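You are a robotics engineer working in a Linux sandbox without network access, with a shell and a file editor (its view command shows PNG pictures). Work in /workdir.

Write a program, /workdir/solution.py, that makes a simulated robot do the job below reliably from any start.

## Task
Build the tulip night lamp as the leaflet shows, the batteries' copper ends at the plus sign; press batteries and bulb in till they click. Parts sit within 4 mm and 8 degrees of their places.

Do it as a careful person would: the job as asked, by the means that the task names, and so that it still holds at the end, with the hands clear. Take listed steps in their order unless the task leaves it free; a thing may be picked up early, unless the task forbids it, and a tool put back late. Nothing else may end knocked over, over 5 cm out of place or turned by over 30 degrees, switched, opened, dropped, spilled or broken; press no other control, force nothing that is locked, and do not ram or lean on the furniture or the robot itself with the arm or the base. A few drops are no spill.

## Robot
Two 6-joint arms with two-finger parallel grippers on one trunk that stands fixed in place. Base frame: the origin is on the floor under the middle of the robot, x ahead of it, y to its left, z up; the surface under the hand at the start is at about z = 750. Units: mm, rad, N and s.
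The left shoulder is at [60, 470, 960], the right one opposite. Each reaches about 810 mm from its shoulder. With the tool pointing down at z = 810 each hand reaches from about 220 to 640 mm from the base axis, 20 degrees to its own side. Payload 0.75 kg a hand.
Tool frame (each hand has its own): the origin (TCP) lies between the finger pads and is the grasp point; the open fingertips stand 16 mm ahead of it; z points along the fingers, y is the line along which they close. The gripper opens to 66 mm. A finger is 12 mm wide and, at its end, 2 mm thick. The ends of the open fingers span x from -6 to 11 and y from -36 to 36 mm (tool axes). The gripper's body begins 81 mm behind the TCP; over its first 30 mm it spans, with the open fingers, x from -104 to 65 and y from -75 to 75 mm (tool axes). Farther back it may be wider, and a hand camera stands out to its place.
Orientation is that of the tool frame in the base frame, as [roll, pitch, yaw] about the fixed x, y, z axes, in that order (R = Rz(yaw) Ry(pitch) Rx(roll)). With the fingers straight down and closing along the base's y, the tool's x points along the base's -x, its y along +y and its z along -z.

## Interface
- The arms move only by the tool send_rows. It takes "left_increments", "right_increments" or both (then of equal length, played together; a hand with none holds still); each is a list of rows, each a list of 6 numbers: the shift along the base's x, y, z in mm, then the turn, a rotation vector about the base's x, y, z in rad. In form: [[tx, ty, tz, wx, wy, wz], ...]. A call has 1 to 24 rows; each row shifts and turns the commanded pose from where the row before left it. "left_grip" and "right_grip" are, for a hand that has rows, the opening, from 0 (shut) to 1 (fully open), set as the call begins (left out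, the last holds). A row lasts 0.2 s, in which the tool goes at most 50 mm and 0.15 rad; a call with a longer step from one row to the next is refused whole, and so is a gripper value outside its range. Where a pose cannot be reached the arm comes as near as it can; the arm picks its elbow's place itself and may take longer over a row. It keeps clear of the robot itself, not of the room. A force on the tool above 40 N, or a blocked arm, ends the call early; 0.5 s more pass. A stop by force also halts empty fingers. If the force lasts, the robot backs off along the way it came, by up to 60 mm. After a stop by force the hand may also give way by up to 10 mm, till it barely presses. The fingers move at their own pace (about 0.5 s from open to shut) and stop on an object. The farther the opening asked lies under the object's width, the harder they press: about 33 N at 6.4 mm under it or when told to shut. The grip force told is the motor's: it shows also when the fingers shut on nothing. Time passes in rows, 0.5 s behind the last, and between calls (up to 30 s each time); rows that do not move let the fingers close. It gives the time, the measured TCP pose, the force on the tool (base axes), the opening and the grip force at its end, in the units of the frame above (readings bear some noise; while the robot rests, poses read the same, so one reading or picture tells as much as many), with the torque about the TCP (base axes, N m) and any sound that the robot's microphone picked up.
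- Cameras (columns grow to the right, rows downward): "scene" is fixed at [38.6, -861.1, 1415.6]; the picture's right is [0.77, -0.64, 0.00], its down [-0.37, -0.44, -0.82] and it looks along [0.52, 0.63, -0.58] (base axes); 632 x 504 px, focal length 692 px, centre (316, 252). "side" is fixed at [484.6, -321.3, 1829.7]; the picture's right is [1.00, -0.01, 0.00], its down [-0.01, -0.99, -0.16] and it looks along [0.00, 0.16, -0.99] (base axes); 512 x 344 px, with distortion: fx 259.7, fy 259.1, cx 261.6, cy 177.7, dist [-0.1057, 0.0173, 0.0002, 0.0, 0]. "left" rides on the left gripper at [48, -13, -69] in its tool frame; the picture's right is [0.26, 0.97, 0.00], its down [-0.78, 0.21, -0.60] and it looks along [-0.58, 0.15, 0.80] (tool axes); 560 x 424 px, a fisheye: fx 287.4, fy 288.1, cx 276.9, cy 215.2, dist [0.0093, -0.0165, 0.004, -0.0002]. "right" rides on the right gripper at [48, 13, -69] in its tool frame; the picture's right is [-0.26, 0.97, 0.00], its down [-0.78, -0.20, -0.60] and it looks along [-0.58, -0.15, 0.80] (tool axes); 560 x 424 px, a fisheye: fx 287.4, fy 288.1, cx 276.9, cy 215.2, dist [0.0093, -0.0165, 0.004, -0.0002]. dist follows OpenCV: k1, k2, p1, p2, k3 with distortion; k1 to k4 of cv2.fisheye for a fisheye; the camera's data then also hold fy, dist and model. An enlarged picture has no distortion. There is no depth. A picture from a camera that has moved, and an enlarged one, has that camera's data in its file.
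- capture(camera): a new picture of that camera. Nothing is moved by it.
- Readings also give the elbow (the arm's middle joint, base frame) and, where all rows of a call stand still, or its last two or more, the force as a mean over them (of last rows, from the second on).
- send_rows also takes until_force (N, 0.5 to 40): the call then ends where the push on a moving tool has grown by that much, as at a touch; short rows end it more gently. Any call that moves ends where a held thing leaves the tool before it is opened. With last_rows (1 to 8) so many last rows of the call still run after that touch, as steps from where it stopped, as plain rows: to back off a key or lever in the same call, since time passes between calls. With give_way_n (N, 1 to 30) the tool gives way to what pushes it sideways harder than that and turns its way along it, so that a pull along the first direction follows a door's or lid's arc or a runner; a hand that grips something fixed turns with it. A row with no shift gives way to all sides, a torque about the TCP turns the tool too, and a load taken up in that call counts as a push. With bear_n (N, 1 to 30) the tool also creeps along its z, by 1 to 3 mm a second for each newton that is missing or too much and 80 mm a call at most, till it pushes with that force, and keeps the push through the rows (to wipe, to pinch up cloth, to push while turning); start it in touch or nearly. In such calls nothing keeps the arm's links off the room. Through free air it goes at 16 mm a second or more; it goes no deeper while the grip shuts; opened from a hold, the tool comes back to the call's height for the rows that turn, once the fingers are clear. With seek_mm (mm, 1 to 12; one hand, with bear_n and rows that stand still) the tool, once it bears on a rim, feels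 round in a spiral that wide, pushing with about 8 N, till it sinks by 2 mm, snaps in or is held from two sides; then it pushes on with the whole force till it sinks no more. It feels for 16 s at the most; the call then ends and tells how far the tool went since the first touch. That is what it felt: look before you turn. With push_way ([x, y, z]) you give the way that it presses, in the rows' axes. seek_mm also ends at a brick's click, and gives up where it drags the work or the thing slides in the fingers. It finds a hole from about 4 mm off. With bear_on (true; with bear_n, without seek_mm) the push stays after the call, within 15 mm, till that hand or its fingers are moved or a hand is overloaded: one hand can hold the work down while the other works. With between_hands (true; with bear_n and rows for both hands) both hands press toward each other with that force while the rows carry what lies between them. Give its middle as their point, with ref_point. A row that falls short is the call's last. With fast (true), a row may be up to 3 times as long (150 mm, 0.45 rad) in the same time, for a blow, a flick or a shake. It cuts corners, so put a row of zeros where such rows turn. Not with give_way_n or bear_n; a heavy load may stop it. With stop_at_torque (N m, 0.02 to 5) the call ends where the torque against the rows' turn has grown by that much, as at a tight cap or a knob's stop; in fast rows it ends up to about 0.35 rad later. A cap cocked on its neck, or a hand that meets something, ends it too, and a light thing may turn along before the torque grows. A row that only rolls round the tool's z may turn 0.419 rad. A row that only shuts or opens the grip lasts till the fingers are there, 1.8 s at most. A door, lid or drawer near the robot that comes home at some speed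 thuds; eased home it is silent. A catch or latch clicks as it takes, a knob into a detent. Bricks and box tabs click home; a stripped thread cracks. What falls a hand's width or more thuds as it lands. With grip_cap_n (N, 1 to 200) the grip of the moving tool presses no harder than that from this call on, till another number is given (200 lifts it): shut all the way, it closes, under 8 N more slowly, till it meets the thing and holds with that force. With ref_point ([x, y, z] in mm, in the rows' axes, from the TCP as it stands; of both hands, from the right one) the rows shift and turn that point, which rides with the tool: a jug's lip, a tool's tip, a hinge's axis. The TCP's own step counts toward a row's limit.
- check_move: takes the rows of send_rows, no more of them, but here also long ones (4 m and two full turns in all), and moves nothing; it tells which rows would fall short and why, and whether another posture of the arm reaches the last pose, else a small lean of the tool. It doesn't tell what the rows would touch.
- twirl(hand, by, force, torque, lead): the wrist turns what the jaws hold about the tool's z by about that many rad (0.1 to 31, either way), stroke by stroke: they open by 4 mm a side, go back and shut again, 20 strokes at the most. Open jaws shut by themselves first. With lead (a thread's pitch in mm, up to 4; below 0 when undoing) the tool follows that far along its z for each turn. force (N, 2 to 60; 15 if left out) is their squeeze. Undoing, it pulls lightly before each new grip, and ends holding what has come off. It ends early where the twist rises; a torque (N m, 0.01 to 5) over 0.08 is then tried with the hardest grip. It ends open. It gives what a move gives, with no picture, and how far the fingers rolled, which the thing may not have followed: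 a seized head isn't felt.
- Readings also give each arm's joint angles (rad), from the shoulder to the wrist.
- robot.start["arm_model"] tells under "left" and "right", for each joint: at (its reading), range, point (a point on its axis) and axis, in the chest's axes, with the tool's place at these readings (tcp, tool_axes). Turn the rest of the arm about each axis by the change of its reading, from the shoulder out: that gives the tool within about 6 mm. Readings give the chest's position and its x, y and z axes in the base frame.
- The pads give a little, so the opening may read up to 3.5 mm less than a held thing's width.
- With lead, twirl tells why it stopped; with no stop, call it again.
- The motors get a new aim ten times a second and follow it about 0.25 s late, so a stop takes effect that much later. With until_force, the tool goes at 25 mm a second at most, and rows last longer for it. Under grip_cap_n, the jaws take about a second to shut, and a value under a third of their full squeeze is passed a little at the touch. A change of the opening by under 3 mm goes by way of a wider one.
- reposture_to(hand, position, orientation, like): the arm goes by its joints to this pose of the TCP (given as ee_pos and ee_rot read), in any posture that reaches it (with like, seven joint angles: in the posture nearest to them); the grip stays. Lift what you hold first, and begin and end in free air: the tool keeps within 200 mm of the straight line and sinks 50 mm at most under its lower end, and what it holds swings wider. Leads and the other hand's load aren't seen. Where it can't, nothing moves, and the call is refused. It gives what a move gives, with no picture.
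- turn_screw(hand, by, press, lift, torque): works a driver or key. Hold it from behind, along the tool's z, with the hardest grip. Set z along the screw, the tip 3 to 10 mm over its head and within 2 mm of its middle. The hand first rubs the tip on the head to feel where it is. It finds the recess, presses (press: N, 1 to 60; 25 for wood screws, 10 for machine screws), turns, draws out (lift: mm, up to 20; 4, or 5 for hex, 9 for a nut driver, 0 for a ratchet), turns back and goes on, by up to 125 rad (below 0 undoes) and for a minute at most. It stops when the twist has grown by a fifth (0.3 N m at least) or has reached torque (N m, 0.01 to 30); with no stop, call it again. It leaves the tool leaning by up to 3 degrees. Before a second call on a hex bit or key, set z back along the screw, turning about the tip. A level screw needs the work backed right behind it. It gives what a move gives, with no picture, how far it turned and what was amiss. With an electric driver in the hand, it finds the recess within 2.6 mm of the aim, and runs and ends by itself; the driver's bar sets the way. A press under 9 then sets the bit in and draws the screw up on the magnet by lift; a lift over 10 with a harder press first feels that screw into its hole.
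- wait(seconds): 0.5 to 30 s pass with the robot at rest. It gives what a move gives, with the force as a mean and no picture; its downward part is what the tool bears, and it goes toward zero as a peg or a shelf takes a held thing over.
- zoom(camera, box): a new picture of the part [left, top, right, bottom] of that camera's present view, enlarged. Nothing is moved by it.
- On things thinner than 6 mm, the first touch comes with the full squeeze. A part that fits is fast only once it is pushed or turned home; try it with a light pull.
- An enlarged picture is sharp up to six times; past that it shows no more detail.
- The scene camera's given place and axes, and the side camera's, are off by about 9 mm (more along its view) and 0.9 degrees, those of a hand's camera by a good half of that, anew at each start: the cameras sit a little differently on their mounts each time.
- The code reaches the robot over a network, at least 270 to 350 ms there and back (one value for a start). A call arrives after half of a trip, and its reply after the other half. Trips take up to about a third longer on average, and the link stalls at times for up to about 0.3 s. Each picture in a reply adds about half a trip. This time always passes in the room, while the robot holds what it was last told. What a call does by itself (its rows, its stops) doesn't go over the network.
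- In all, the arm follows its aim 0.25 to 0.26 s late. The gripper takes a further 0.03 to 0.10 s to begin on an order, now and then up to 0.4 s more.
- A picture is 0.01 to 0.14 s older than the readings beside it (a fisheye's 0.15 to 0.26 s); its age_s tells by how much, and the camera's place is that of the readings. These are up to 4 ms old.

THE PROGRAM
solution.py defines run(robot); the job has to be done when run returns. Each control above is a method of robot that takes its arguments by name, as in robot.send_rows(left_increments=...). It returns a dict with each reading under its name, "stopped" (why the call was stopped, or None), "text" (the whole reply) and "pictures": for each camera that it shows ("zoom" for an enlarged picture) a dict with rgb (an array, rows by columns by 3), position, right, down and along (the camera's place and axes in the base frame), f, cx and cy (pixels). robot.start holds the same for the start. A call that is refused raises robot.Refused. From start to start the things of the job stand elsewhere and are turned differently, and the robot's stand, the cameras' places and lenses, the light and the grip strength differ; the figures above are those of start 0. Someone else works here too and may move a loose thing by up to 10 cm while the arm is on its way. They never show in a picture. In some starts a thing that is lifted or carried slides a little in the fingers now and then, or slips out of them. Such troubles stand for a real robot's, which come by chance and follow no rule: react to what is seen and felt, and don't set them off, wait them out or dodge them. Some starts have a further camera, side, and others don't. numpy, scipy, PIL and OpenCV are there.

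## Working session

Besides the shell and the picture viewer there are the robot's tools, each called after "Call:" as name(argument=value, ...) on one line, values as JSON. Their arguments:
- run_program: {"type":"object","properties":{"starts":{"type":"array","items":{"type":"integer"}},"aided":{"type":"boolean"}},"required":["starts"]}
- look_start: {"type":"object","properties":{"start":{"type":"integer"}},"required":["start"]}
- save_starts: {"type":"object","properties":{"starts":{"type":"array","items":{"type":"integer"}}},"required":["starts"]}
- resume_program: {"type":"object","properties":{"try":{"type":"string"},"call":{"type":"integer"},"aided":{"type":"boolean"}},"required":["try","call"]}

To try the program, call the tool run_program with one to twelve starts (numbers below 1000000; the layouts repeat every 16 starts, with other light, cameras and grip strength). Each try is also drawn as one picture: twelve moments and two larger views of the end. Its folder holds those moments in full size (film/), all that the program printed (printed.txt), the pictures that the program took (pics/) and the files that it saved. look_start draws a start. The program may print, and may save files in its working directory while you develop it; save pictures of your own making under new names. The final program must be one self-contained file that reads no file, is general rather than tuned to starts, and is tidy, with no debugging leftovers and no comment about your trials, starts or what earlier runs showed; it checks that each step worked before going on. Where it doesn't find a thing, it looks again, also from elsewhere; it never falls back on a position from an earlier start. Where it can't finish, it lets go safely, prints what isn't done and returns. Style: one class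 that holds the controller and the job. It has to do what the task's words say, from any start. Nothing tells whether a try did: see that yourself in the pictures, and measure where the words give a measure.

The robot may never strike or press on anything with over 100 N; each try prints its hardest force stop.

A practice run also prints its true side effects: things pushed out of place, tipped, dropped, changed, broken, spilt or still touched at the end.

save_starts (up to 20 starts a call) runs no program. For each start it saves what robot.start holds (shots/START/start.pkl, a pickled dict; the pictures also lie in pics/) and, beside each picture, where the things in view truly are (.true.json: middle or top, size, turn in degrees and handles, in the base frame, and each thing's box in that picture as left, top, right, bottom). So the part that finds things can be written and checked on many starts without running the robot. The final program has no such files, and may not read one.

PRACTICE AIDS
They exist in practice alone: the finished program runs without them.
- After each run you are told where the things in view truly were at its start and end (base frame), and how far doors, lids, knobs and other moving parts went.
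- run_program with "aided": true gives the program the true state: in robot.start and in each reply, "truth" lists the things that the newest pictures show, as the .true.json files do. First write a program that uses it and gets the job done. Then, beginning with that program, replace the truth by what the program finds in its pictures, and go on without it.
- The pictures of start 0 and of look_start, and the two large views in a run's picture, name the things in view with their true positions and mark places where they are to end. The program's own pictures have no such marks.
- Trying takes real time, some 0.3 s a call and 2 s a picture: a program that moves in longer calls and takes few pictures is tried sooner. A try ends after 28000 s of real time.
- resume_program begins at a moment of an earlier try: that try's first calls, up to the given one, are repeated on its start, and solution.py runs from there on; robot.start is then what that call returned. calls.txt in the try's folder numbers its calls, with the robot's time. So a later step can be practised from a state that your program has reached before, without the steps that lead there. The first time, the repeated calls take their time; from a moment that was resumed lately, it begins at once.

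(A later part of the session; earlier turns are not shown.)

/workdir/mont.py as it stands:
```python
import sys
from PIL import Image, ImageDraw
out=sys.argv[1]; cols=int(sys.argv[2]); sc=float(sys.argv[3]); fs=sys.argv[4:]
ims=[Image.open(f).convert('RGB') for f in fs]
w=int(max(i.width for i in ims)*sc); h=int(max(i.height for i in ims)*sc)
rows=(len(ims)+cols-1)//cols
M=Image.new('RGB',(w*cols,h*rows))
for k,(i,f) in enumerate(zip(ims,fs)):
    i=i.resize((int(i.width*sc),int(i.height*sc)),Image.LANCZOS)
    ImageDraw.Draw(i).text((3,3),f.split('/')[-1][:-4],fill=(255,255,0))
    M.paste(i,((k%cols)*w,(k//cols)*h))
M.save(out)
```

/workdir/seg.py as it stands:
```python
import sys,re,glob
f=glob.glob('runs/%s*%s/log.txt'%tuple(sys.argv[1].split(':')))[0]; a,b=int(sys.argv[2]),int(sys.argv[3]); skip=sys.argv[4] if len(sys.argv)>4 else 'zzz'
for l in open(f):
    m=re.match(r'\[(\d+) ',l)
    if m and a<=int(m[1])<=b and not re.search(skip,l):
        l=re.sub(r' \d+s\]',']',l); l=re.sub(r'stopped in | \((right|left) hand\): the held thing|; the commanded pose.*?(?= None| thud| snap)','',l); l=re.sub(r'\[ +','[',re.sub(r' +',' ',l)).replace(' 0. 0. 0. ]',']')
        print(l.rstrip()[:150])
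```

Call:
run_program(starts=[108,109,110,111,112,113,114,115,116,117,120,122], aided=true)

```text
start 108: the program ran to its end; ended at 1040 s after 510 calls; force stops 0; side effects: none; picture: runs/031_start108/film.png
truly, at the start (base frame, mm): wooden lamp foot middle [478.0, -242.0, 771.0], turned -43.0 degrees; green moss deck middle [439.0, -491.0, 770.0], turned -1.0 degrees; pink chenille tulip middle [347.0, 82.0, 810.0], turned -80.0 degrees; pink chenille tulip middle [361.0, 9.0, 810.0], turned -80.0 degrees; pink chenille tulip middle [374.0, -65.0, 810.0], turned -80.0 degrees; clear dome middle [286.0, -589.0, 842.0], turned 75.0 degrees; pink bow ring middle [335.0, -176.0, 757.0], turned 162.0 degrees; teal battery middle [307.0, -61.0, 765.0], turned -164.0 degrees; teal battery middle [291.0, -343.0, 757.0], turned -133.0 degrees; plug-in bulb middle [333.0, -243.0, 757.0], turned 68.0 degrees; tulip board middle [319.0, 1.0, 764.0], turned -80.0 degrees; dome board middle [355.0, -546.0, 754.0], turned -94.0 degrees; green floral tape roll middle [510.0, 245.0, 756.0], turned -90.0 degrees
truly, at the end (base frame, mm): wooden lamp foot middle [478.0, -242.0, 771.0], turned -43.0 degrees; green moss deck middle [479.0, -242.0, 792.0], turned 77.0 degrees; pink chenille tulip middle [498.0, -227.0, 839.0], turned -108.0 degrees; pink chenille tulip middle [481.0, -260.0, 839.0], turned -106.0 degrees; pink chenille tulip middle [456.0, -235.0, 839.0], turned -149.0 degrees; clear dome middle [479.0, -241.0, 869.0], turned 133.0 degrees; pink bow ring middle [476.0, -244.0, 935.0], turned -44.0 degrees; teal battery middle [464.0, -257.0, 769.0], turned -44.0 degrees; teal battery middle [493.0, -226.0, 769.0], turned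 -44.0 degrees; plug-in bulb middle [479.0, -242.0, 814.0], turned -154.0 degrees; dome board middle [355.0, -546.0, 754.0], turned -94.0 degrees; spare glue stick middle [475.0, 370.0, 753.0], turned -86.0 degrees; pliers middle [548.0, 348.0, 758.0], turned -80.0 degrees; green floral tape roll middle [510.0, 245.0, 756.0], turned -90.0 degrees

start 109: the program ran to its end; ended at 928 s after 473 calls; force stops 0; side effects: none; picture: runs/031_start109/film.png
truly, at the start (base frame, mm): wooden lamp foot middle [438.0, -123.0, 771.0], turned -96.0 degrees; green moss deck middle [330.0, -308.0, 770.0], turned 140.0 degrees; pink chenille tulip middle [342.0, 237.0, 810.0], turned -87.0 degrees; pink chenille tulip middle [346.0, 162.0, 810.0], turned -87.0 degrees; pink chenille tulip middle [350.0, 87.0, 810.0], turned -87.0 degrees; clear dome middle [514.0, -315.0, 839.0], turned 177.0 degrees; pink bow ring middle [254.0, -22.0, 757.0], turned 13.0 degrees; teal battery middle [356.0, -15.0, 757.0], turned -37.0 degrees; teal battery middle [286.0, 211.0, 765.0], turned -163.0 degrees; plug-in bulb middle [397.0, 122.0, 761.0], turned -49.0 degrees; tulip board middle [303.0, 160.0, 764.0], turned -87.0 degrees; dome board middle [386.0, -399.0, 754.0], turned -93.0 degrees; green floral tape roll middle [510.0, 395.0, 756.0], turned -90.0 degrees; night lamp leaflet middle [732.0, 8.0, 926.0], turned -87.0 degrees
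truly, at the end (base frame, mm): wooden lamp foot middle [438.0, -122.0, 771.0], turned -96.0 degrees; green moss deck middle [438.0, -121.0, 792.0], turned 145.0 degrees; pink chenille tulip middle [463.0, -123.0, 839.0], turned 8.0 degrees; pink chenille tulip middle [434.0, -104.0, 839.0], turned -145.0 degrees; pink chenille tulip middle [429.0, -142.0, 839.0], turned -89.0 degrees; clear dome middle [438.0, -122.0, 869.0], turned -157.0 degrees; pink bow ring middle [433.0, -121.0, 935.0], turned -96.0 degrees; teal battery middle [459.0, -124.0, 769.0], turned -96.0 degrees; teal battery middle [417.0, -120.0, 769.0], turned -95.0 degrees; plug-in bulb middle [438.0, -121.0, 814.0], turned 61.0 degrees; dome board middle [386.0, -399.0, 754.0], turned -93.0 degrees; spare glue stick middle [475.0, 520.0, 753.0], turned -86.0 degrees; green floral tape roll middle [510.0, 395.0, 756.0], turned -90.0 degrees; pliers middle [548.0, 498.0, 758.0], turned -80.0 degrees; tulip board middle [303.0, 160.0, 764.0], turned -87.0 degrees

start 110: the program ran to its end; ended at 1021 s after 534 calls; force stops 0; side effects: none; picture: runs/031_start110/film.png
truly, at the start (base frame, mm): wooden lamp foot middle [484.0, -58.0, 771.0], turned -87.0 degrees; green moss deck middle [416.0, -295.0, 770.0], turned 176.0 degrees; pink chenille tulip middle [414.0, 262.0, 810.0], turned -98.0 degrees; pink chenille tulip middle [404.0, 188.0, 810.0], turned -98.0 degrees; pink chenille tulip middle [393.0, 114.0, 810.0], turned -98.0 degrees; clear dome middle [391.0, -428.0, 842.0], turned 88.0 degrees; pink bow ring middle [554.0, 61.0, 757.0], turned -84.0 degrees; teal battery middle [393.0, 323.0, 762.0], turned 56.0 degrees; teal battery middle [323.0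, -123.0, 757.0], turned -134.0 degrees; plug-in bulb middle [373.0, -193.0, 765.0], turned 55.0 degrees; dome board middle [436.0, -328.0, 754.0], turned -99.0 degrees; tulip board middle [362.0, 194.0, 764.0], turned -98.0 degrees
truly, at the end (base frame, mm): wooden lamp foot middle [484.0, -57.0, 771.0], turned -87.0 degrees; green moss deck middle [484.0, -57.0, 792.0], turned 153.0 degrees; pink chenille tulip middle [503.0, -54.0, 839.0], turned -157.0 degrees; pink chenille tulip middle [470.0, -37.0, 839.0], turned -152.0 degrees; pink chenille tulip middle [474.0, -71.0, 839.0], turned -85.0 degrees; clear dome middle [484.0, -56.0, 869.0], turned 100.0 degrees; pink bow ring middle [480.0, -57.0, 935.0], turned -88.0 degrees; teal battery middle [463.0, -58.0, 769.0], turned -87.0 degrees; teal battery middle [505.0, -56.0, 770.0], turned -86.0 degrees; plug-in bulb middle [484.0, -57.0, 814.0], turned 170.0 degrees; dome board middle [436.0, -328.0, 754.0], turned -98.0 degrees; tulip board middle [361.0, 194.0, 764.0], turned -98.0 degrees; green floral tape roll middle [560.0, 445.0, 756.0], turned -90.0 degrees; spare glue stick middle [525.0, 570.0, 753.0], turned -86.0 degrees
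truly, parts that move: glue gun trigger turns from 0 (shut) to 22 (open) degrees: -0 at the start, -0 to -0 on the way, -0 at the end; glue gun switch turns from -12 (shut) to 12 (open) degrees: 12 at the start, 12 to 12 on the way, 12 at the end

start 111: the program ran to its end; ended at 981 s after 493 calls; force stops 0; side effects: none; picture: runs/031_start111/film.png
truly, at the start (base frame, mm): wooden lamp foot middle [344.0, -154.0, 771.0], turned 89.0 degrees; green moss deck middle [403.0, -367.0, 770.0], turned -83.0 degrees; pink chenille tulip middle [428.0, 165.0, 810.0], turned -90.0 degrees; pink chenille tulip middle [428.0, 90.0, 810.0], turned -90.0 degrees; pink chenille tulip middle [428.0, 15.0, 810.0], turned -90.0 degrees; clear dome middle [373.0, -506.0, 842.0], turned 87.0 degrees; pink bow ring middle [519.0, -102.0, 757.0], turned -39.0 degrees; teal battery middle [522.0, 60.0, 757.0], turned 67.0 degrees; teal battery middle [445.0, 246.0, 757.0], turned -138.0 degrees; plug-in bulb middle [416.0, 251.0, 757.0], turned -67.0 degrees; tulip board middle [385.0, 90.0, 764.0], turned -90.0 degrees; dome board middle [413.0, -445.0, 754.0], turned -83.0 degrees; green floral tape roll middle [560.0, 345.0, 756.0], turned -90.0 degrees
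truly, at the end (base frame, mm): wooden lamp foot middle [344.0, -155.0, 771.0], turned 89.0 degrees; green moss deck middle [345.0, -154.0, 792.0], turned -30.0 degrees; pink chenille tulip middle [359.0, -136.0, 839.0], turned -150.0 degrees; pink chenille tulip middle [358.0, -168.0, 839.0], turned -55.0 degrees; pink chenille tulip middle [321.0, -151.0, 839.0], turned -120.0 degrees; clear dome middle [343.0, -156.0, 869.0], turned 134.0 degrees; pink bow ring middle [347.0, -156.0, 935.0], turned 87.0 degrees; teal battery middle [323.0, -154.0, 769.0], turned 89.0 degrees; teal battery middle [365.0, -155.0, 769.0], turned 90.0 degrees; plug-in bulb middle [345.0, -154.0, 814.0], turned -39.0 degrees; dome board middle [413.0, -445.0, 754.0], turned -83.0 degrees; spare glue stick middle [525.0, 470.0, 753.0], turned -86.0 degrees; green floral tape roll middle [560.0, 345.0, 756.0], turned -90.0 degrees; pliers middle [598.0, 448.0, 758.0], turned -80.0 degrees

start 112: the program ran to its end; ended at 1004 s after 509 calls; force stops 0; side effects: none; picture: runs/031_start112/film.png
truly, at the start (base frame, mm): wooden lamp foot middle [574.0, -199.0, 771.0], turned -176.0 degrees; green moss deck middle [432.0, -387.0, 770.0], turned -43.0 degrees; pink chenille tulip middle [469.0, 109.0, 810.0], turned -85.0 degrees; pink chenille tulip middle [476.0, 34.0, 810.0], turned -85.0 degrees; pink chenille tulip middle [483.0, -40.0, 810.0], turned -85.0 degrees; clear dome middle [485.0, -574.0, 842.0], turned -80.0 degrees; pink bow ring middle [578.0, -63.0, 757.0], turned 49.0 degrees; teal battery middle [376.0, 168.0, 757.0], turned 165.0 degrees; teal battery middle [416.0, -211.0, 757.0], turned 26.0 degrees; plug-in bulb middle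 [341.0, -239.0, 757.0], turned 136.0 degrees; tulip board middle [434.0, 30.0, 764.0], turned -85.0 degrees; dome board middle [476.0, -487.0, 754.0], turned -91.0 degrees; green floral tape roll middle [610.0, 295.0, 756.0], turned -90.0 degrees
truly, at the end (base frame, mm): wooden lamp foot middle [574.0, -199.0, 771.0], turned -176.0 degrees; green moss deck middle [574.0, -198.0, 792.0], turned -57.0 degrees; pink chenille tulip middle [587.0, -190.0, 839.0], turned -143.0 degrees; pink chenille tulip middle [575.0, -222.0, 839.0], turned -85.0 degrees; pink chenille tulip middle [557.0, -193.0, 839.0], turned -138.0 degrees; clear dome middle [572.0, -199.0, 869.0], turned -52.0 degrees; pink bow ring middle [572.0, -194.0, 935.0], turned -175.0 degrees; teal battery middle [572.0, -178.0, 769.0], turned -176.0 degrees; teal battery middle [575.0, -220.0, 769.0], turned -177.0 degrees; plug-in bulb middle [574.0, -198.0, 815.0], turned -173.0 degrees; dome board middle [476.0, -487.0, 754.0], turned -91.0 degrees; spare glue stick middle [575.0, 420.0, 753.0], turned -86.0 degrees
truly, parts that move: glue gun trigger turns from 0 (shut) to 22 (open) degrees: -0 at the start, -0 to -0 on the way, -0 at the end; glue gun switch turns from -12 (shut) to 12 (open) degrees: 12 at the start, 12 to 12 on the way, 12 at the end

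start 113: the program ran to its end; ended at 930 s after 491 calls; force stops 0; side effects: none; picture: runs/031_start113/film.png
truly, at the start (base frame, mm): wooden lamp foot middle [492.0, -62.0, 771.0], turned 180.0 degrees; green moss deck middle [331.0, -147.0, 770.0], turned -23.0 degrees; pink chenille tulip middle [378.0, 215.0, 810.0], turned -90.0 degrees; pink chenille tulip middle [378.0, 140.0, 810.0], turned -90.0 degrees; pink chenille tulip middle [378.0, 65.0, 810.0], turned -90.0 degrees; clear dome middle [395.0, -330.0, 842.0], turned 0.0 degrees; pink bow ring middle [330.0, -39.0, 757.0], turned -3.0 degrees; teal battery middle [255.0, 229.0, 765.0], turned -150.0 degrees; teal battery middle [228.0, 53.0, 757.0], turned 73.0 degrees; plug-in bulb middle [392.0, 315.0, 757.0], turned -56.0 degrees; dome board middle [314.0, -268.0, 754.0], turned -89.0 degrees; tulip board middle [335.0, 140.0, 764.0], turned -90.0 degrees; night lamp leaflet middle [710.0, 15.0, 926.0], turned -90.0 degrees
truly, at the end (base frame, mm): wooden lamp foot middle [489.0, -64.0, 771.0], turned 180.0 degrees; green moss deck middle [488.0, -63.0, 792.0], turned -61.0 degrees; pink chenille tulip middle [508.0, -52.0, 839.0], turned 156.0 degrees; pink chenille tulip middle [467.0, -52.0, 839.0], turned -124.0 degrees; pink chenille tulip middle [492.0, -81.0, 839.0], turned -46.0 degrees; clear dome middle [489.0, -62.0, 869.0], turned -5.0 degrees; pink bow ring middle [489.0, -57.0, 935.0], turned -179.0 degrees; teal battery middle [489.0, -43.0, 770.0], turned 179.0 degrees; teal battery middle [489.0, -85.0, 770.0], turned 180.0 degrees; plug-in bulb middle [488.0, -63.0, 814.0], turned 55.0 degrees; dome board middle [314.0, -268.0, 754.0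], turned -89.0 degrees; spare glue stick middle [475.0, 520.0, 753.0], turned -86.0 degrees; green floral tape roll middle [510.0, 395.0, 756.0], turned -90.0 degrees; pliers middle [548.0, 498.0, 758.0], turned -80.0 degrees; tulip board middle [334.0, 142.0, 764.0], turned -90.0 degrees

start 114: the program ran to its end; ended at 1039 s after 533 calls; force stops 0; side effects: none; picture: runs/031_start114/film.png
truly, at the start (base frame, mm): wooden lamp foot middle [489.0, -175.0, 771.0], turned -88.0 degrees; green moss deck middle [461.0, -371.0, 770.0], turned -113.0 degrees; pink chenille tulip middle [462.0, 117.0, 810.0], turned -87.0 degrees; pink chenille tulip middle [466.0, 42.0, 810.0], turned -87.0 degrees; pink chenille tulip middle [469.0, -33.0, 810.0], turned -87.0 degrees; clear dome middle [452.0, -523.0, 842.0], turned 63.0 degrees; pink bow ring middle [356.0, -162.0, 757.0], turned 1.0 degrees; teal battery middle [411.0, 173.0, 762.0], turned -102.0 degrees; teal battery middle [412.0, 242.0, 757.0], turned -13.0 degrees; plug-in bulb middle [589.0, -319.0, 757.0], turned 134.0 degrees; tulip board middle [423.0, 40.0, 764.0], turned -87.0 degrees; dome board middle [451.0, -432.0, 754.0], turned -97.0 degrees; green floral tape roll middle [610.0, 295.0, 756.0], turned -90.0 degrees; night lamp leaflet middle [727.0, -105.0, 926.0], turned -97.0 degrees
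truly, at the end (base frame, mm): wooden lamp foot middle [489.0, -174.0, 771.0], turned -88.0 degrees; green moss deck middle [490.0, -173.0, 792.0], turned -86.0 degrees; pink chenille tulip middle [506.0, -173.0, 839.0], turned -146.0 degrees; pink chenille tulip middle [475.0, -154.0, 839.0], turned -149.0 degrees; pink chenille tulip middle [480.0, -187.0, 839.0], turned -82.0 degrees; clear dome middle [489.0, -173.0, 869.0], turned 102.0 degrees; pink bow ring middle [485.0, -173.0, 935.0], turned -88.0 degrees; teal battery middle [511.0, -173.0, 770.0], turned -88.0 degrees; teal battery middle [468.0, -174.0, 769.0], turned -88.0 degrees; plug-in bulb middle [489.0, -173.0, 814.0], turned 101.0 degrees; dome board middle [451.0, -431.0, 754.0], turned -97.0 degrees; spare glue stick middle [575.0, 420.0, 753.0], turned -86.0 degrees

start 115: the program ran to its end; ended at 989 s after 529 calls; force stops 0; side effects: none; picture: runs/031_start115/film.png
truly, at the start (base frame, mm): wooden lamp foot middle [314.0, -198.0, 771.0], turned 130.0 degrees; green moss deck middle [379.0, -483.0, 770.0], turned -87.0 degrees; pink chenille tulip middle [365.0, 118.0, 810.0], turned -94.0 degrees; pink chenille tulip middle [360.0, 43.0, 810.0], turned -94.0 degrees; pink chenille tulip middle [355.0, -32.0, 810.0], turned -94.0 degrees; clear dome middle [539.0, -327.0, 834.0], turned -15.0 degrees; pink bow ring middle [504.0, -23.0, 757.0], turned 175.0 degrees; teal battery middle [444.0, -209.0, 757.0], turned 63.0 degrees; teal battery middle [390.0, 197.0, 757.0], turned 118.0 degrees; plug-in bulb middle [297.0, 10.0, 765.0], turned -7.0 degrees; tulip board middle [317.0, 46.0, 764.0], turned -94.0 degrees; green floral tape roll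 middle [510.0, 295.0, 756.0], turned -90.0 degrees
truly, at the end (base frame, mm): wooden lamp foot middle [314.0, -198.0, 771.0], turned 130.0 degrees; green moss deck middle [314.0, -199.0, 792.0], turned 9.0 degrees; pink chenille tulip middle [307.0, -177.0, 839.0], turned -69.0 degrees; pink chenille tulip middle [333.0, -202.0, 839.0], turned -57.0 degrees; pink chenille tulip middle [302.0, -209.0, 839.0], turned -84.0 degrees; clear dome middle [315.0, -196.0, 869.0], turned 17.0 degrees; pink bow ring middle [318.0, -193.0, 935.0], turned 130.0 degrees; teal battery middle [298.0, -212.0, 769.0], turned 130.0 degrees; teal battery middle [330.0, -184.0, 769.0], turned 131.0 degrees; plug-in bulb middle [314.0, -199.0, 814.0], turned -136.0 degrees; dome board middle [374.0, -490.0, 754.0], turned -99.0 degrees; spare glue stick middle [475.0, 420.0, 753.0], turned -86.0 degrees; pliers middle [548.0, 398.0, 758.0], turned -80.0 degrees; green floral tape roll middle [510.0, 295.0, 756.0], turned -90.0 degrees

start 116: the program ran to its end; ended at 932 s after 493 calls; force stops 0; side effects: none; picture: runs/031_start116/film.png
truly, at the start (base frame, mm): wooden lamp foot middle [292.0, -141.0, 771.0], turned -162.0 degrees; green moss deck middle [282.0, -330.0, 770.0], turned 128.0 degrees; pink chenille tulip middle [356.0, 172.0, 810.0], turned -87.0 degrees; pink chenille tulip middle [360.0, 97.0, 810.0], turned -87.0 degrees; pink chenille tulip middle [364.0, 22.0, 810.0], turned -87.0 degrees; clear dome middle [300.0, -516.0, 842.0], turned -6.0 degrees; pink bow ring middle [480.0, -158.0, 757.0], turned -94.0 degrees; teal battery middle [271.0, 212.0, 765.0], turned 58.0 degrees; teal battery middle [418.0, 81.0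, 762.0], turned -11.0 degrees; plug-in bulb middle [286.0, 154.0, 765.0], turned 4.0 degrees; tulip board middle [318.0, 95.0, 764.0], turned -87.0 degrees; dome board middle [317.0, -404.0, 754.0], turned -92.0 degrees; green floral tape roll middle [510.0, 345.0, 756.0], turned -90.0 degrees; spare glue stick middle [475.0, 470.0, 753.0], turned -86.0 degrees; lilac pipe cleaner middle [762.0, -264.0, 778.0]; night lamp leaflet middle [741.0, -47.0, 926.0], turned -89.0 degrees
truly, at the end (base frame, mm): wooden lamp foot middle [292.0, -140.0, 771.0], turned -162.0 degrees; green moss deck middle [292.0, -141.0, 792.0], turned -161.0 degrees; pink chenille tulip middle [306.0, -122.0, 839.0], turned -157.0 degrees; pink chenille tulip middle [275.0, -134.0, 839.0], turned -125.0 degrees; pink chenille tulip middle [297.0, -156.0, 839.0], turned -50.0 degrees; clear dome middle [293.0, -138.0, 869.0], turned 60.0 degrees; pink bow ring middle [292.0, -135.0, 935.0], turned -166.0 degrees; teal battery middle [285.0, -120.0, 769.0], turned -163.0 degrees; teal battery middle [298.0, -160.0, 769.0], turned -162.0 degrees; plug-in bulb middle [292.0, -141.0, 814.0], turned 39.0 degrees; dome board middle [317.0, -404.0, 754.0], turned -92.0 degrees; green floral tape roll middle [510.0, 345.0, 756.0], turned -90.0 degrees; pliers middle [548.0, 448.0, 758.0], turned -80.0 degrees

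start 117: the program ran to its end; ended at 1105 s after 565 calls; force stops 0; side effects: none; picture: runs/031_start117/film.png
truly, at the start (base frame, mm): wooden lamp foot middle [482.0, -217.0, 771.0], turned 79.0 degrees; green moss deck middle [416.0, -392.0, 770.0], turned 18.0 degrees; pink chenille tulip middle [343.0, 150.0, 810.0], turned -83.0 degrees; pink chenille tulip middle [353.0, 76.0, 810.0], turned -83.0 degrees; pink chenille tulip middle [363.0, 1.0, 810.0], turned -83.0 degrees; clear dome middle [460.0, -567.0, 841.0], turned -18.0 degrees; pink bow ring middle [286.0, -292.0, 757.0], turned -31.0 degrees; teal battery middle [251.0, -169.0, 757.0], turned -81.0 degrees; teal battery middle [412.0, 69.0, 762.0], turned 10.0 degrees; plug-in bulb middle [276.0, 160.0, 765.0], turned 87.0 degrees; tulip board middle [311.0, 70.0, 764.0], turned -83.0 degrees; dome board middle [357.0, -475.0, 754.0], turned -88.0 degrees; green floral tape roll middle [510.0, 295.0, 756.0], turned -90.0 degrees; night lamp leaflet middle [721.0, -102.0, 926.0], turned -89.0 degrees; pink pipe cleaner flower middle [608.0, 130.0, 769.0], turned -84.0 degrees; lilac pipe cleaner middle [762.0, -314.0, 778.0]
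truly, at the end (base frame, mm): wooden lamp foot middle [481.0, -217.0, 771.0], turned 79.0 degrees; green moss deck middle [482.0, -217.0, 792.0], turned 79.0 degrees; pink chenille tulip middle [496.0, -206.0, 839.0], turned -83.0 degrees; pink chenille tulip middle [486.0, -240.0, 839.0], turned -81.0 degrees; pink chenille tulip middle [466.0, -210.0, 839.0], turned -143.0 degrees; clear dome middle [481.0, -218.0, 869.0], turned 21.0 degrees; pink bow ring middle [485.0, -219.0, 935.0], turned 78.0 degrees; teal battery middle [460.0, -213.0, 769.0], turned 80.0 degrees; teal battery middle [502.0, -221.0, 769.0], turned 80.0 degrees; plug-in bulb middle [482.0, -217.0, 814.0], turned 179.0 degrees; dome board middle [357.0, -475.0, 754.0], turned -88.0 degrees; spare glue stick middle [475.0, 420.0, 753.0], turned -86.0 degrees; pliers middle [548.0, 398.0, 758.0], turned -80.0 degrees; green floral tape roll middle [510.0, 295.0, 756.0], turned -90.0 degrees
truly, parts that move: glue gun trigger turns from 0 (shut) to 22 (open) degrees: -0 at the start, -0 to -0 on the way, -0 at the end

start 120: the program ran to its end; ended at 1292 s after 643 calls; force stops 1, the hardest at 40 N; side effects: none; picture: runs/031_start120/film.png
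truly, at the start (base frame, mm): wooden lamp foot middle [512.0, -204.0, 771.0], turned 125.0 degrees; green moss deck middle [416.0, -406.0, 770.0], turned 44.0 degrees; pink chenille tulip middle [478.0, 115.0, 810.0], turned -90.0 degrees; pink chenille tulip middle [478.0, 40.0, 810.0], turned -90.0 degrees; pink chenille tulip middle [478.0, -35.0, 810.0], turned -90.0 degrees; clear dome middle [528.0, -593.0, 842.0], turned -162.0 degrees; pink bow ring middle [357.0, 113.0, 765.0], turned 124.0 degrees; teal battery middle [455.0, 173.0, 757.0], turned 180.0 degrees; teal battery middle [372.0, -189.0, 757.0], turned 108.0 degrees; plug-in bulb middle [543.0, -28.0, 757.0], turned 106.0 degrees; tulip board middle [435.0, 40.0, 764.0], turned -90.0 degrees; dome board middle [448.0, -488.0, 754.0], turned -92.0 degrees
truly, at the end (base frame, mm): wooden lamp foot middle [512.0, -204.0, 771.0], turned 125.0 degrees; green moss deck middle [512.0, -203.0, 792.0], turned 5.0 degrees; pink chenille tulip middle [526.0, -215.0, 839.0], turned -56.0 degrees; pink chenille tulip middle [513.0, -186.0, 839.0], turned -37.0 degrees; pink chenille tulip middle [494.0, -219.0, 839.0], turned -121.0 degrees; clear dome middle [512.0, -203.0, 869.0], turned -109.0 degrees; pink bow ring middle [516.0, -201.0, 935.0], turned 125.0 degrees; teal battery middle [529.0, -192.0, 769.0], turned 126.0 degrees; plug-in bulb middle [512.0, -203.0, 814.0], turned 50.0 degrees; dome board middle [448.0, -488.0, 754.0], turned -92.0 degrees; spare glue stick middle [575.0, 420.0, 753.0], turned -86.0 degrees
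truly, parts that move: glue gun trigger turns from 0 (shut) to 22 (open) degrees: -0 at the start, -0 to -0 on the way, -0 at the end

start 122: the program ran to its end; ended at 1237 s after 601 calls; force stops 0; side effects: none; picture: runs/031_start122/film.png
truly, at the start (base frame, mm): wooden lamp foot middle [585.0, -230.0, 771.0], turned -99.0 degrees; green moss deck middle [411.0, -416.0, 770.0], turned 80.0 degrees; pink chenille tulip middle [478.0, 65.0, 810.0], turned -90.0 degrees; pink chenille tulip middle [478.0, -10.0, 810.0], turned -90.0 degrees; pink chenille tulip middle [478.0, -85.0, 810.0], turned -90.0 degrees; clear dome middle [582.0, -571.0, 840.0], turned 101.0 degrees; pink bow ring middle [374.0, 137.0, 757.0], turned 67.0 degrees; teal battery middle [557.0, 22.0, 757.0], turned -94.0 degrees; teal battery middle [389.0, -199.0, 757.0], turned 72.0 degrees; plug-in bulb middle [433.0, -252.0, 757.0], turned 0.0 degrees; tulip board middle [435.0, -10.0, 764.0], turned -90.0 degrees; green floral tape roll middle [610.0, 245.0, 756.0], turned -90.0 degrees; dome board middle [472.0, -499.0, 754.0], turned -87.0 degrees; spare glue stick middle [575.0, 370.0, 753.0], turned -86.0 degrees
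truly, at the end (base frame, mm): wooden lamp foot middle [585.0, -230.0, 771.0], turned -99.0 degrees; green moss deck middle [586.0, -230.0, 792.0], turned 141.0 degrees; pink chenille tulip middle [603.0, -230.0, 839.0], turned -170.0 degrees; pink chenille tulip middle [574.0, -211.0, 839.0], turned -152.0 degrees; pink chenille tulip middle [571.0, -241.0, 839.0], turned -101.0 degrees; clear dome middle [586.0, -229.0, 869.0], turned 142.0 degrees; pink bow ring middle [396.0, -8.0, 767.0], turned 57.0 degrees; teal battery middle [564.0, -227.0, 770.0], turned -100.0 degrees; teal battery middle [606.0, -233.0, 770.0], turned -99.0 degrees; plug-in bulb middle [586.0, -230.0, 814.0], turned -176.0 degrees; dome board middle [472.0, -499.0, 754.0], turned -87.0 degrees; spare glue stick middle [575.0, 370.0, 753.0], turned -86.0 degrees
Stopped: dev abort. Not in the lamp: ring.
```

```bash
cd /workdir && python3 r2.py 031 | cut -c1-620; grep -n 'install ring\|install dome' runs/031_start122/log.txt
```

```text
108 BATT@77 |r-90/0 P BATT@109 |r-90/0 P DECK@137 |r12/0 P BULB@168 |r65/1 P TULI@197 |r25/0 slid P TULI@239 |r25/0 P TULI@281 |r25/0 P DOME@332 |r22/0 P RING@372 |r-0/1 ! slid LOST P- |r-15/1 ! P thud slid LOST X |r-15/2 ! P
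109 BATT@84 |l-90/4* P |r-90/0 P BATT@148 |r-90/0 P DECK@177 |r-0/0 P BULB@205 |l65/2 P TULI@239 |l57/6 P TULI@282 |r40/2 P TULI@334 |r25/0 P chk(N 0 0) DOME@377 |r22/0 P RING@416 |r-0/0 P slid s4/2
110 BATT@81 |l90/5* P s3/0 |r-75/1 P BATT@143 |r-75/1 P- |r-75/2 P DECK@192 |r12/0 P BULB@220 |r55/0 P TULI@252 |l40/3 P TULI@315 |l40/1 P TULI@352 |r40/0 P DOME@399 |r32/0 P RING@445 |l30/12* ! ! slid P |r30/2 P
111 BATT@70 |l105/6* P s4/0 |r90/0 P BATT@134 |l-60/9* P s6/1 |r90/0 P DECK@200 |r12/0 P BULB@228 |l55/1 P TULI@266 |l40/2 P TULI@315 |r40/1 P TULI@359 |r25/0 P chk(N 0 0) DOME@402 |r22/0 P RING@438 |r15/1 ! P
112 UNFOLD BATT@99 |l-75/6* P |r-75/2 LOST P- |r-75/3 P BATT@183 |r75/1 P DECK@215 |r12/0 P BULB@243 |r55/0 P TULI@273 |r48/4 P chk(T 3 3) TULI@314 |r40/0 P TULI@354 |r25/0 P ! P slid DOME@421 |r32/0 P RING@463 |r15/4 ! slid P
113 BATT@77 |l90/9* P |r75/2 P slid BATT@141 |r90/5 P s11/3 DECK@187 |r12/0 P BULB@215 |l75/4 P TULI@246 |l48/4 P TULI@284 |r40/1 P TULI@328 |r33/0 P chk(T 1 4) DOME@376 |r32/0 P RING@419 |r-0/7* P |r30/3 ! P !
114 BATT@101 |l75/5* P s3/1 |r-75/1 P BATT@171 |l120/5* P s4/0 |r-90/0 UNFOLD P DECK@245 |r12/0 P BULB@271 |r90/3 P TULI@301 |r48/4 P TULI@352 |r33/0 P chk(T 3 2) TULI@393 |r25/0 P DOME@432 |r22/0 P RING@474 |r-0/3 ! P slid
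115 BATT@84 |l-75/6* P |r-75/3 P BATT@151 |r90/0 P DECK@183 |r-0/0 P BULB@211 |r-90/5* P |r55/0 P TULI@274 |r40/0 P TULI@318 |r25/0 P TULI@357 |r15/0 P s4/3 s4/3 DOME@451 |r22/0 P RING@493 |r30/2 P
116 BATT@76 |l-90/7* P |r-75/3 P BATT@134 |l-90/8* P s3/0 |r-75/3 P DECK@198 |r-0/0 P BULB@226 |l90/9* P |l65/2 P TULI@293 |l40/1 P TULI@333 |r33/0 P slid TULI@375 |r25/0 P s3/2 DOME@421 |r22/0 P RING@457 |r-0/0 P chk(T 1 5)
117 BATT@78 |l-75/5* P s4/1 |r90/0 P BATT@150 |r-90/0 P DECK@180 |r12/0 P BULB@211 |l75/8* P |r75/2 P TULI@283 |r40/1 P TULI@325 |r25/0 P TULI@367 |r15/0 P DOME@448 |r22/0 P RING@490 |r-0/0 P chk(T 1 7) |r-0/0 SQ |r15/0 SQ !
120 UNFOLD BATT@91 |l-75/17* P |r75/7 P BATT@157 |r90/0 P DECK@186 |r12/0 P BULB@214 |r110/31* P- |r130/30* F! P- |r-110/22* P- |r-110/23* P- |r-110/21* P- |r-110/24* P- |r-110/26* P- |r-110/26* P |r55/0 P TULI@380 |r57/7 P chk(T 2 4) TULI@426 |r33/0 P chk(F 0 0) TULI@519 |r25/0 P chk(N 0 0) DOME@563 |r22/0 P RING@606 |r30/3 P
122 BATT@78 |l-135/25* P s3/2 |r90/9 P BATT@150 |r90/1 P DECK@181 |r12/0 P BULB@212 |r55/0 P TULI@243 |r40/1 P chk(N 0 0) TULI@295 |r33/0 UNFOLD P chk(N 0 0) TULI@345 |r25/0 P slid chk(T 1 4) DOME@387 |r32/0 P RING@424 |l-0/8* ! slid LOST P- |l15/6* ! P s5/9 |r15/2 ! LOST P- |r-15/2 ! ! slid LOST P- |r30/2 ! ! LOST P- |r15/3 ! ! P ! X Exception: dev abort
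429:[387 769s] === install dome
477:[424 832s] === install ring
```

```bash
cd /workdir && python3 seg.py 031:122 424 601 'detect' | grep -v 'mv . \[[-0-9. ]*\] -> .*g0.[012]$' | cut -c1-128 | head -120
```

```text
[424] fit track lamp 0.75 moved [-0.2 0.2 0. -0. 0. -0. ] vs [-0.9 4.1 -0.3]
[424] fit track dome 0.93 moved [1.2 0.5 0.7 -0.1 0.1 -0. ] vs [-0.9 4.7 -0.4]
[424] checked True 1.54 0.11
[424] === install ring
[427] fit find ring 0.89 moved [-1.7 -1.2 1.2 -0.4 -0.3 0.4] vs [-1.6 3.1 0.4]
[430] fit track ring 0.80 moved [-0.5 -0.3 -0.2 -0.2 0.1 -0.1] vs [-2. 2.8 0.1]
[430] plan ring [367.3 142.7 748.9] left cost 8.0 via [393.9 62.1 758. ] lean -0 gap 39
[434] fit track ring 0.95 moved [2.1 -0.7 3.3 0.1 0. 0. ] vs [0. 2.1 3.4]
[441] ! left row 2 left the tool None F [2.2 -2.3 0.6]
[441] mv l [0. 0. 0. 0. 0. 0.] -> [369.5 142.6 768.7] F [2.2 -2.3 0.6] gap 27.5 g0.3
[442] mv l [0. 0. 0. 0. 0. 0.] -> [369.1 143. 768.5] F [0.7 -0.3 2.3] gap 23.6 g6.1
[444] fit slid ring 0.50 moved [-12.5 2.1 -7.1 15.8 36.9 -2.6] vs [-7.3 2. 28.9]
[444] lost ring [368.8 143.8 750.2]
[446] picked False
[448] fit find ring 0.92 moved [-0.3 2.2 2.1 -0.1 -0.2 -11.8] vs [0.8 3.1 3.5]
[451] fit track ring 0.88 moved [-0.2 -2.2 -0.7 -0.4 -0.3 -0.5] vs [0.5 0.9 2.9]
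[451] plan ring [368.3 143.8 751.6] left cost 6.2 via [393.9 2.1 758. ] lean 15 gap 39
[453] fit track ring 0.88 moved [0.2 2. -0. 0. 0.1 0. ] vs [0.7 2.9 2.8]
[458] ! left row 2 left the tool None F [3. -3.3 -1.5]
[459] mv l [0. 0. 0. 0. 0. 0.] -> [365.3 147.8 769.6] F [-2.2 1.2 1. ] gap 24.4 g1.5
[460] mv l [2.2 -3. 52.8 -0.8 -0.5 0. ] -> [365.3 149.5 809.6] F [0.8 0.4 -5. ] gap 24.6 g1.3
[461] fit held ring 0.78 moved [0.1 0. 2.1 1. 0.7 -0.3] vs [-1.2 3.6 3.7]
[461] picked True
[462] mv l [22.6 -140. -11.7 -1.7 2.7 -55.4] -> [392.3 3.2 813.7] F [0.9 -1.4 2.7] gap 24.6 g0.9
[463] fit held ring 0.81 moved [-0. -0.3 -0.2 -1.2 0.6 0.1] vs [0.4 3.8 4. ]
[464] mv l [0.9 2.4 -7.9] -> [393.5 6.1 806.2] F [0.4 -0.9 1.3] gap 24.6 g1.7
[465] mv l [0.3 0.2 -5.] -> [393.5 6.5 801.6] F [-0.1 -0.6 2.8] gap 24.6 g1.5
[466] mv l [0.3 -0.1 -5.1] -> [393.5 6.5 796.6] F [1.7 -2.1 2. ] gap 24.6 g1.3
[467] mv l [0.3 -0.1 -5.2] -> [393.5 6.9 789.8] F [-1.8 1.4 1.6] gap 24.6 g1.3
[468] mv l [0.4 -0.5 -4.6] -> [392.6 7.9 782.6] F [-4.2 2.7 2.1] gap 24.6 g0.9
[469] mv l [0.8 -0.8 -3.3] -> [392.6 8. 780.1] F [-4.5 5.8 2.2] gap 24.5 g1.3
[470] sunk 2.06
[471] fit held ring 0.79 moved [-0.2 0.6 2.4 9.6 -0.7 -1.6] vs [0.4 4.6 2.8]
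[471] seated True 4.64 8.76 False
[473] placed True
[475] fit find ring 0.79 moved [0.2 -5.4 0.6 4.8 -1. -3.2] vs [1.1 2.7 2.8]
[478] fit track ring 0.84 moved [-1.5 -2. -1.5 0. 0.3 -0.2] vs [-0.4 0.7 1.3]
[478] plan ring [394.1 -5.5 761.4] right cost 2.0 final lean 15 gap 39
[481] fit track ring 0.77 moved [-0.7 1.6 -0.6] vs [-1.1 2.3 0.7]
[486] ! right row 2 left the tool None F [-1.1 -0.6 -0.4]
[486] mv r [0. 0. 0. 0. 0. 0.] -> [392.4 -6.6 778.7] F [-1.1 -0.6 -0.4] gap 24.4 g0.6
[487] mv r [0. 0. 0. 0. 0. 0.] -> [392.4 -6.4 778.9] F [-0.4 0.5 0.1] gap 25.5 g4.2
[489] fit held ring 0.03 moved [0.1 -0.3 1.6 -1. 0.1 0.4] vs [0.6 4.6 42.6]
[489] lost ring [391.8 -3.4 754. ]
[491] picked False
[493] fit find ring 0.82 moved [-2.7 -2.1 5.2 1.3 -1.2 13.3] vs [-0.8 2.5 -1. ]
[495] fit track ring 0.81 moved [-0.5 -1. 1. -1.6 0.5 0.2] vs [-1.2 1.7 0.2]
[495] plan ring [388.6 -6.6 760.3] right cost 2.4 final lean -15 gap 39
[497] fit track ring 0.88 moved [-0.2 0.7 0.5 -0.1 -0.2 -0.2] vs [-1.5 2.5 0.8]
[502] ! right row 4 left the tool None F [0.5 -0.4 -0.2]
[502] mv r [0. 0. 0. 0. 0. 0.] -> [388.3 -11.9 776.2] F [0.5 -0.4 -0.2] gap 27.2 g0.4
[503] ! right row 3 left the tool None F [-0.6 -0.4 0.1]
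[505] fit slid ring 0.67 moved [4.4 1.1 -8.5 36.5 8.8 2.5] vs [2.4 1.9 20.5]
[505] lost ring [384.8 -6.9 753.7]
[507] picked False
[509] fit find ring 0.79 moved [-0.5 -1.9 8.9 -4.2 7.7 10.3] vs [-1.4 2.5 0.7]
[511] fit track ring 0.91 moved [0.1 0.1 -0.8 -1.4 0.2 -0.2] vs [-1.3 2.8 0. ]
[511] plan ring [384.4 -8.7 761.8] right cost 2.7 final lean 30 gap 39
[515] fit track ring 0.77 moved [0.3 -0.2 0.1 0. 0.1 -0. ] vs [-1. 2.6 0.1]
[520] ! right row 3 left the tool None F [-1.2 -0.5 0.1]
[521] ! right row 2 left the tool None F [-0.2 -0.5 0.2]
[521] mv r [0. 0. 0. 0. 0. 0.] -> [389.3 -11.2 779.5] F [-0.2 -0.5 0.2] gap 25.0 g1.6
[523] fit held ring 0.04 moved [-0.2 0.3 -1.1 1. 0.2 0. ] vs [-0.4 1. 39.4]
[523] lost ring [382.3 -10.7 754.5]
[525] picked False
[527] fit find ring 0.83 moved [-0.1 2.8 6. 9.6 -7.4 3.6] vs [-0.9 2.8 0.2]
[529] fit track ring 0.80 moved [-0.1 -1. 0. 0.2 -0.1 -0.1] vs [-1. 1.7 0.2]
[529] plan ring [382.1 -8.9 760.5] right cost 3.7 final lean 15 gap 33
[531] fit track ring 0.81 moved [-0.4 0.9 0.4 -0. 0. -0. ] vs [-1.4 2.6 0.6]
[536] ! right row 2 left the tool None F [-1.2 0.1 0.5]
[537] ! right row 2 left the tool None F [-0.2 0. 0.2]
[537] mv r [0. 0. 0. 0. 0. 0.] -> [382. -11.2 777. ] F [-0.2 0. 0.2] gap 24.3 g1.5
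[538] mv r [2.4 2.1 55.6 0.7 -0.8 0.1] -> [380.7 -12.2 814.6] F [-1.4 -1.1 -3.4] gap 24.4 g2.2
[539] fit held ring 0.77 moved [-0.2 1.2 -1. 1.5 1. 0.5] vs [-1.8 3.1 -1. ]
[539] picked True
[540] mv r [203.5 -217.3 168.2 -26.4 0.1 -122. ] -> [500.5 -115.7 1007.7] F [-10.7 -7.9 -3.9] gap 24.4 g1.9
[541] mv r [203.5 -217.3 168.2 -26.4 0.1 -122. ] -> [570. -214. 1011.6] F [-0.7 0.5 0.1] gap 24.4 g2.0
[542] fit track dome 0.84 moved [0.1 0.6 0.8 0. -0. 0. ] vs [-0.9 5.3 0.4]
[542] fit held ring 0.75 moved [-0.1 0.1 0.3 0.6 0.1 0.1] vs [-0.1 4. 0.4]
[543] mv r [17.1 -12.3 -22.9 0.4 -7.1 -11.3] -> [589.6 -230.3 969.6] F [13.4 6.2 4.7] gap 24.5 g2.3
[544] mv r [-3.5 5.3 18.8 1.4 -1.8 1.9] -> [586. -224.3 984.1] F [12.9 6.7 2.8] gap 24.4 g2.3
[545] fit track dome 0.81 moved [-0.1 -0.5 -0.4 -0. -0. -0. ] vs [-1. 4.9 0.1]
[545] fit held ring 0.78 moved [0.1 0. 0.2 0.4 -0.6 -0.2] vs [-0.1 4.1 0.3]
[546] mv r [-0.1 -0.4 -11.] -> [585.6 -224.3 973.3] F [13.4 6.3 2.4] gap 24.4 g1.8
[547] fit track dome 0.82 moved [-0. -0.1 0.1 -0. -0. -0. ] vs [-1. 4.8 0.2]
[547] fit held ring 0.78 moved [0. -0. 0. 0.1 0.1 -0.1] vs [-0.6 4. 0.5]
[548] mv r [0.3 -0.5 -3.5] -> [585.1 -224.3 969. ] F [12.3 7.5 2.7] gap 24.4 g2.4
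[549] mv r [0.7 -0.5 -2.8] -> [585.2 -224.5 967.8] F [12.9 6.3 3.5] gap 24.4 g2.1
[550] mv r [0.4 -0.3 -1.5] -> [585.7 -224.4 967.7] F [9.9 6.4 2.6] gap 24.4 g1.9
[551] mv r [0.1 -0.4 -1.5] -> [586.1 -224.4 967. ] F [11.5 6.4 2.9] gap 24.4 g1.6
[552] mv r [-0.2 -0.2 -0.8] -> [585.8 -225.1 965.7] F [12.7 7.1 1.8] gap 24.2 g1.4
[553] fit track dome 0.80 moved [0.1 0. 0. -0. -0.1 0. ] vs [-1. 4.8 0.2]
[553] fit held ring 0.81 moved [-0.1 0.1 0.4 0. -1.4 -0.3] vs [-0.6 4.4 1.2]
[553] stage 21 [0.2 0.1 20.9] [1.2 -1.3]
[554] mv r [0. 0.2 -3.9] -> [585.6 -225.2 965. ] F [11.5 5.6 2.9] gap 24.1 g1.2
[555] mv r [0.2 0.2 -3.2] -> [585.8 -225.3 963.9] F [6.8 3.9 1.7] gap 24.3 g2.2
[556] mv r [-0. 0.3 -2.1] -> [586.1 -225.2 961.3] F [11.5 5.8 5.2] gap 24.4 g2.6
[557] fit track dome 0.82 moved [-0.2 0.2 0.1] vs [-1.1 5. 0.3]
[557] fit held ring 0.86 moved [0.4 -0. 1.9 -0.2 -7.4 -1.7] vs [-0.8 4.6 0.9]
[557] stage 17 [0.2 1.1 18.3] [2.3 -9. ]
[558] mv r [1. 0.5 17.9 -0.8 1.5 0.3] -> [585.9 -225.6 990.3] F [-12.1 -7.4 -4.6] gap 24.4 g3.0
[559] mv r [-7.3 -8. -12.1 -0.3 8.4 1.6] -> [579.6 -233.8 981.3] F [3.5 1.5 2. ] gap 24.1 g2.0
[560] fit track dome 0.20 moved [-0.1 -0.3 -0.6 0. -0. 0. ] vs [6.7 13.7 -19.3]
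[561] mv r [-19.6 -9.4 61.4 0.7 -1.3 0.3] -> [563.6 -240.3 1020.7] F [8.5 4.1 -0.3] gap 24.1 g2.1
[562] ! right row 6 left the tool None F [-10.7 -5.1 -5.6]
[562] mv r [-272.9 -195.8 44. 1.9 4.3 5.5] -> [549. -253.4 1034.5] F [-10.7 -5.1 -5.6] gap 24.0 g2.4
[563] mv r [-260.5 -181. 41.1 2. 3.9 6.1] -> [291. -426.1 1078.7] F [3.8 1.8 3.1] gap 24.0 g2.0
[566] fit find lamp 0.93 moved [0.2 -0.4 0.6 0.1 0.5 -3.3] vs [-0.4 4. 0.9]
[568] fit find dome 0.92 moved [-1.9 -1.6 -0.8 -0.1 -0.4 -2.1] vs [-0.3 5. 0.1]
[570] mv r [0. 0. 0. 0. 0. 0.] -> [289.9 -426.6 1078.1] F [1.4 0.3 0.7] gap 24.0 g2.2
[571] mv r [289.4 192.1 -108.4 -4.8 -1.5 -11.6] -> [578.6 -243.5 969. ] F [2.9 -0.3 5. ] gap 24.1 g1.9
[572] fit track dome 0.88 moved [1.6 2.6 0.4 -0.1 -0. -0. ] vs [-0.8 4.8 0.5]
[572] fit held ring 0.83 moved [0. 0. 0. -0.1 -0.5 0.1] vs [-0.7 4.4 1. ]
[573] mv r [-13.7 -6.6 36.2 0.3 -0.6 0.3] -> [566.3 -248.7 979.3] F [5.6 1.6 -0.4] gap 24.2 g2.0
[574] mv r [-275.7 -185.8 88.8 5.9 0.5 11.2] -> [291.8 -427.1 1094.9] F [4.6 1.3 3.3] gap 24.2 g2.2
[576] fit find lamp 0.95 moved [0.2 -0.3 -0.5 0.3 0.5 2.6] vs [-0.3 4.5 0. ]
[578] fit find dome 0.92 moved [0. 0.8 0.2 -0.2 -0.5 1.7] vs [-0.3 5. 0.1]
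[580] mv r [287.6 195. -125.9 -6.2 0.1 -7.3] -> [574.9 -240.5 965.4] F [-9.2 -5. -1.6] gap 24.5 g2.0
[581] fit track dome 0.82 moved [-0.4 0.1 0.8 -0. -0. -0. ] vs [-0.7 4.1 0.9]
[581] fit held ring 0.86 moved [0.3 -0.2 -0.4 -0. -0.9 0. ] vs [-1.3 3.6 1.2]
```

```bash
cd /workdir && python3 seg.py 031:122 581 601 'detect' | cut -c1-128; ls runs/031_start122/f{434,444,453,461,471,481,489,497,505,515,523,531,539,557,560}*; python3 mont.py pics/m.png 5 .8 runs/031_start122/f{434,444,453,461,471,481,489,497,505,515,523,531,539,557,560}*ring.jpg runs/031_start122/f560* 2>&1 | tail -1; sed -n '541,545p;558,561p;571,573p' runs/031_start122/calls.txt | cut -c1-200
```

```text
[581] fit track dome 0.82 moved [-0.4 0.1 0.8 -0. -0. -0. ] vs [-0.7 4.1 0.9]
[581] fit held ring 0.86 moved [0.3 -0.2 -0.4 -0. -0.9 0. ] vs [-1.3 3.6 1.2]
[582] mv r [-13.1 -6.2 40.7 0.4 -0.6 0.2] -> [564.8 -244.6 981.6] F [1.2 0.7 -4. ] gap 24.4 g2.2
[583] mv r [10.8 12.2 -20. 2.3 -1.1 -0.7] -> [574.3 -233.2 989.1] F [2.5 1.9 2.4] gap 24.4 g2.7
[584] fit track dome 0.92 moved [-0.3 -0.2 -0.2 0. 0.1 -0. ] vs [-0.9 4.8 0.6]
[584] fit held ring 0.85 moved [-0.1 0.1 0.2 -0.2 0.3 0.1] vs [-0.7 4.4 0.7]
[585] mv r [-5.9 -2.9 20. 0.3 -0.7 -0. ] -> [570. -234.5 985.4] F [13.7 6.7 2.9] gap 24.4 g1.7
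[586] mv r [-181.3 230.2 -204.6 2.7 2.8 159.5] -> [450.6 -68.9 979.8] F [-8.3 -8.7 -3. ] gap 24.4 g2.2
[587] mv r [-181.3 230.2 -204.6 2.7 2.8 159.5] -> [389.5 -8.9 809.7] F [2.6 2. 3.2] gap 24.4 g2.0
[588] mv r [-1.2 1.2 -4.8] -> [388.3 -7.4 804.8] F [1.9 1.4 1.7] gap 24.4 g2.1
[589] mv r [-0.9 1.2 -4.8] -> [386.7 -6.4 800. ] F [2. 1.8 1.9] gap 24.4 g2.5
[590] mv r [0.7 1.2 -4.8] -> [385.2 -7.7 791.1] F [-6.7 -8.7 1.5] gap 24.4 g2.0
[591] mv r [1.2 1.2 -4.9] -> [385.2 -6.5 785.7] F [-7. -9.9 1. ] gap 24.4 g2.0
[592] mv r [1.2 1.2 -4.8] -> [386.2 -5.1 781.2] F [-5.8 -9. 1.8] gap 24.4 g2.5
[593] mv r [1.2 1.2 -4.9] -> [387.3 -3.7 776.2] F [-6.4 -9.4 2. ] gap 24.4 g2.0
[594] mv r [0.1 1.2 -4.8] -> [388.4 -2.2 775.8] F [-7.2 -9.6 4.9] gap 24.6 g2.4
[595] mv r [-0.9 1.2 -4.7] -> [389.1 -0.7 775.6] F [-6.1 -10.2 9.4] gap 24.8 g2.9
[596] mv r [-1.2 0.9 -4.7] -> [390.4 1.6 775.6] F [-6.4 -11.4 14.4] gap 24.6 g3.7
[597] mv r [0.6 0. 9.1 0.2 -0.2 -0.4] -> [390.5 1.7 775.6] F [5.8 4. 11. ] gap 24.8 g2.9
[598] mv r [0. 0. 0. 0. 0. 0.] -> [390.6 3.3 776.2] F [5.1 6. 8.4] gap 48.0 g0.0
[599] mv r [5.4 5. 63.9 1.5 -1.6 0.2] -> [388.3 0.5 806.9] F [-0.2 -1.5 -3.4] gap 48.6 g0.0
[599] placed False
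[601] end cpu 91.152909172
runs/031_start122/f434_153_track_ring.jpg
runs/031_start122/f444_154_slid_ring.jpg
runs/031_start122/f453_157_track_ring.jpg
runs/031_start122/f461_158_held_ring.jpg
runs/031_start122/f471_160_held_ring.jpg
runs/031_start122/f481_163_track_ring.jpg
runs/031_start122/f489_164_held_ring.jpg
runs/031_start122/f497_167_track_ring.jpg
runs/031_start122/f505_168_slid_ring.jpg
runs/031_start122/f515_171_track_ring.jpg
runs/031_start122/f523_172_held_ring.jpg
runs/031_start122/f531_175_track_ring.jpg
runs/031_start122/f539_176_held_ring.jpg
runs/031_start122/f557_185_track_dome.jpg
runs/031_start122/f557_186_held_ring.jpg
runs/031_start122/f560_187_track_dome.jpg
FileNotFoundError: [Errno 2] No such file or directory: 'runs/031_start122/f560*ring.jpg'
541 1098.7 s send_rows
542 1099.2 s zoom
543 1103.6 s send_rows
544 1106.6 s send_rows
545 1107.0 s zoom
558 1125.4 s send_rows
559 1128.6 s send_rows
560 1129.0 s zoom
561 1131.8 s send_rows
571 1162.2 s send_rows
572 1162.6 s zoom
573 1165.1 s send_rows
```

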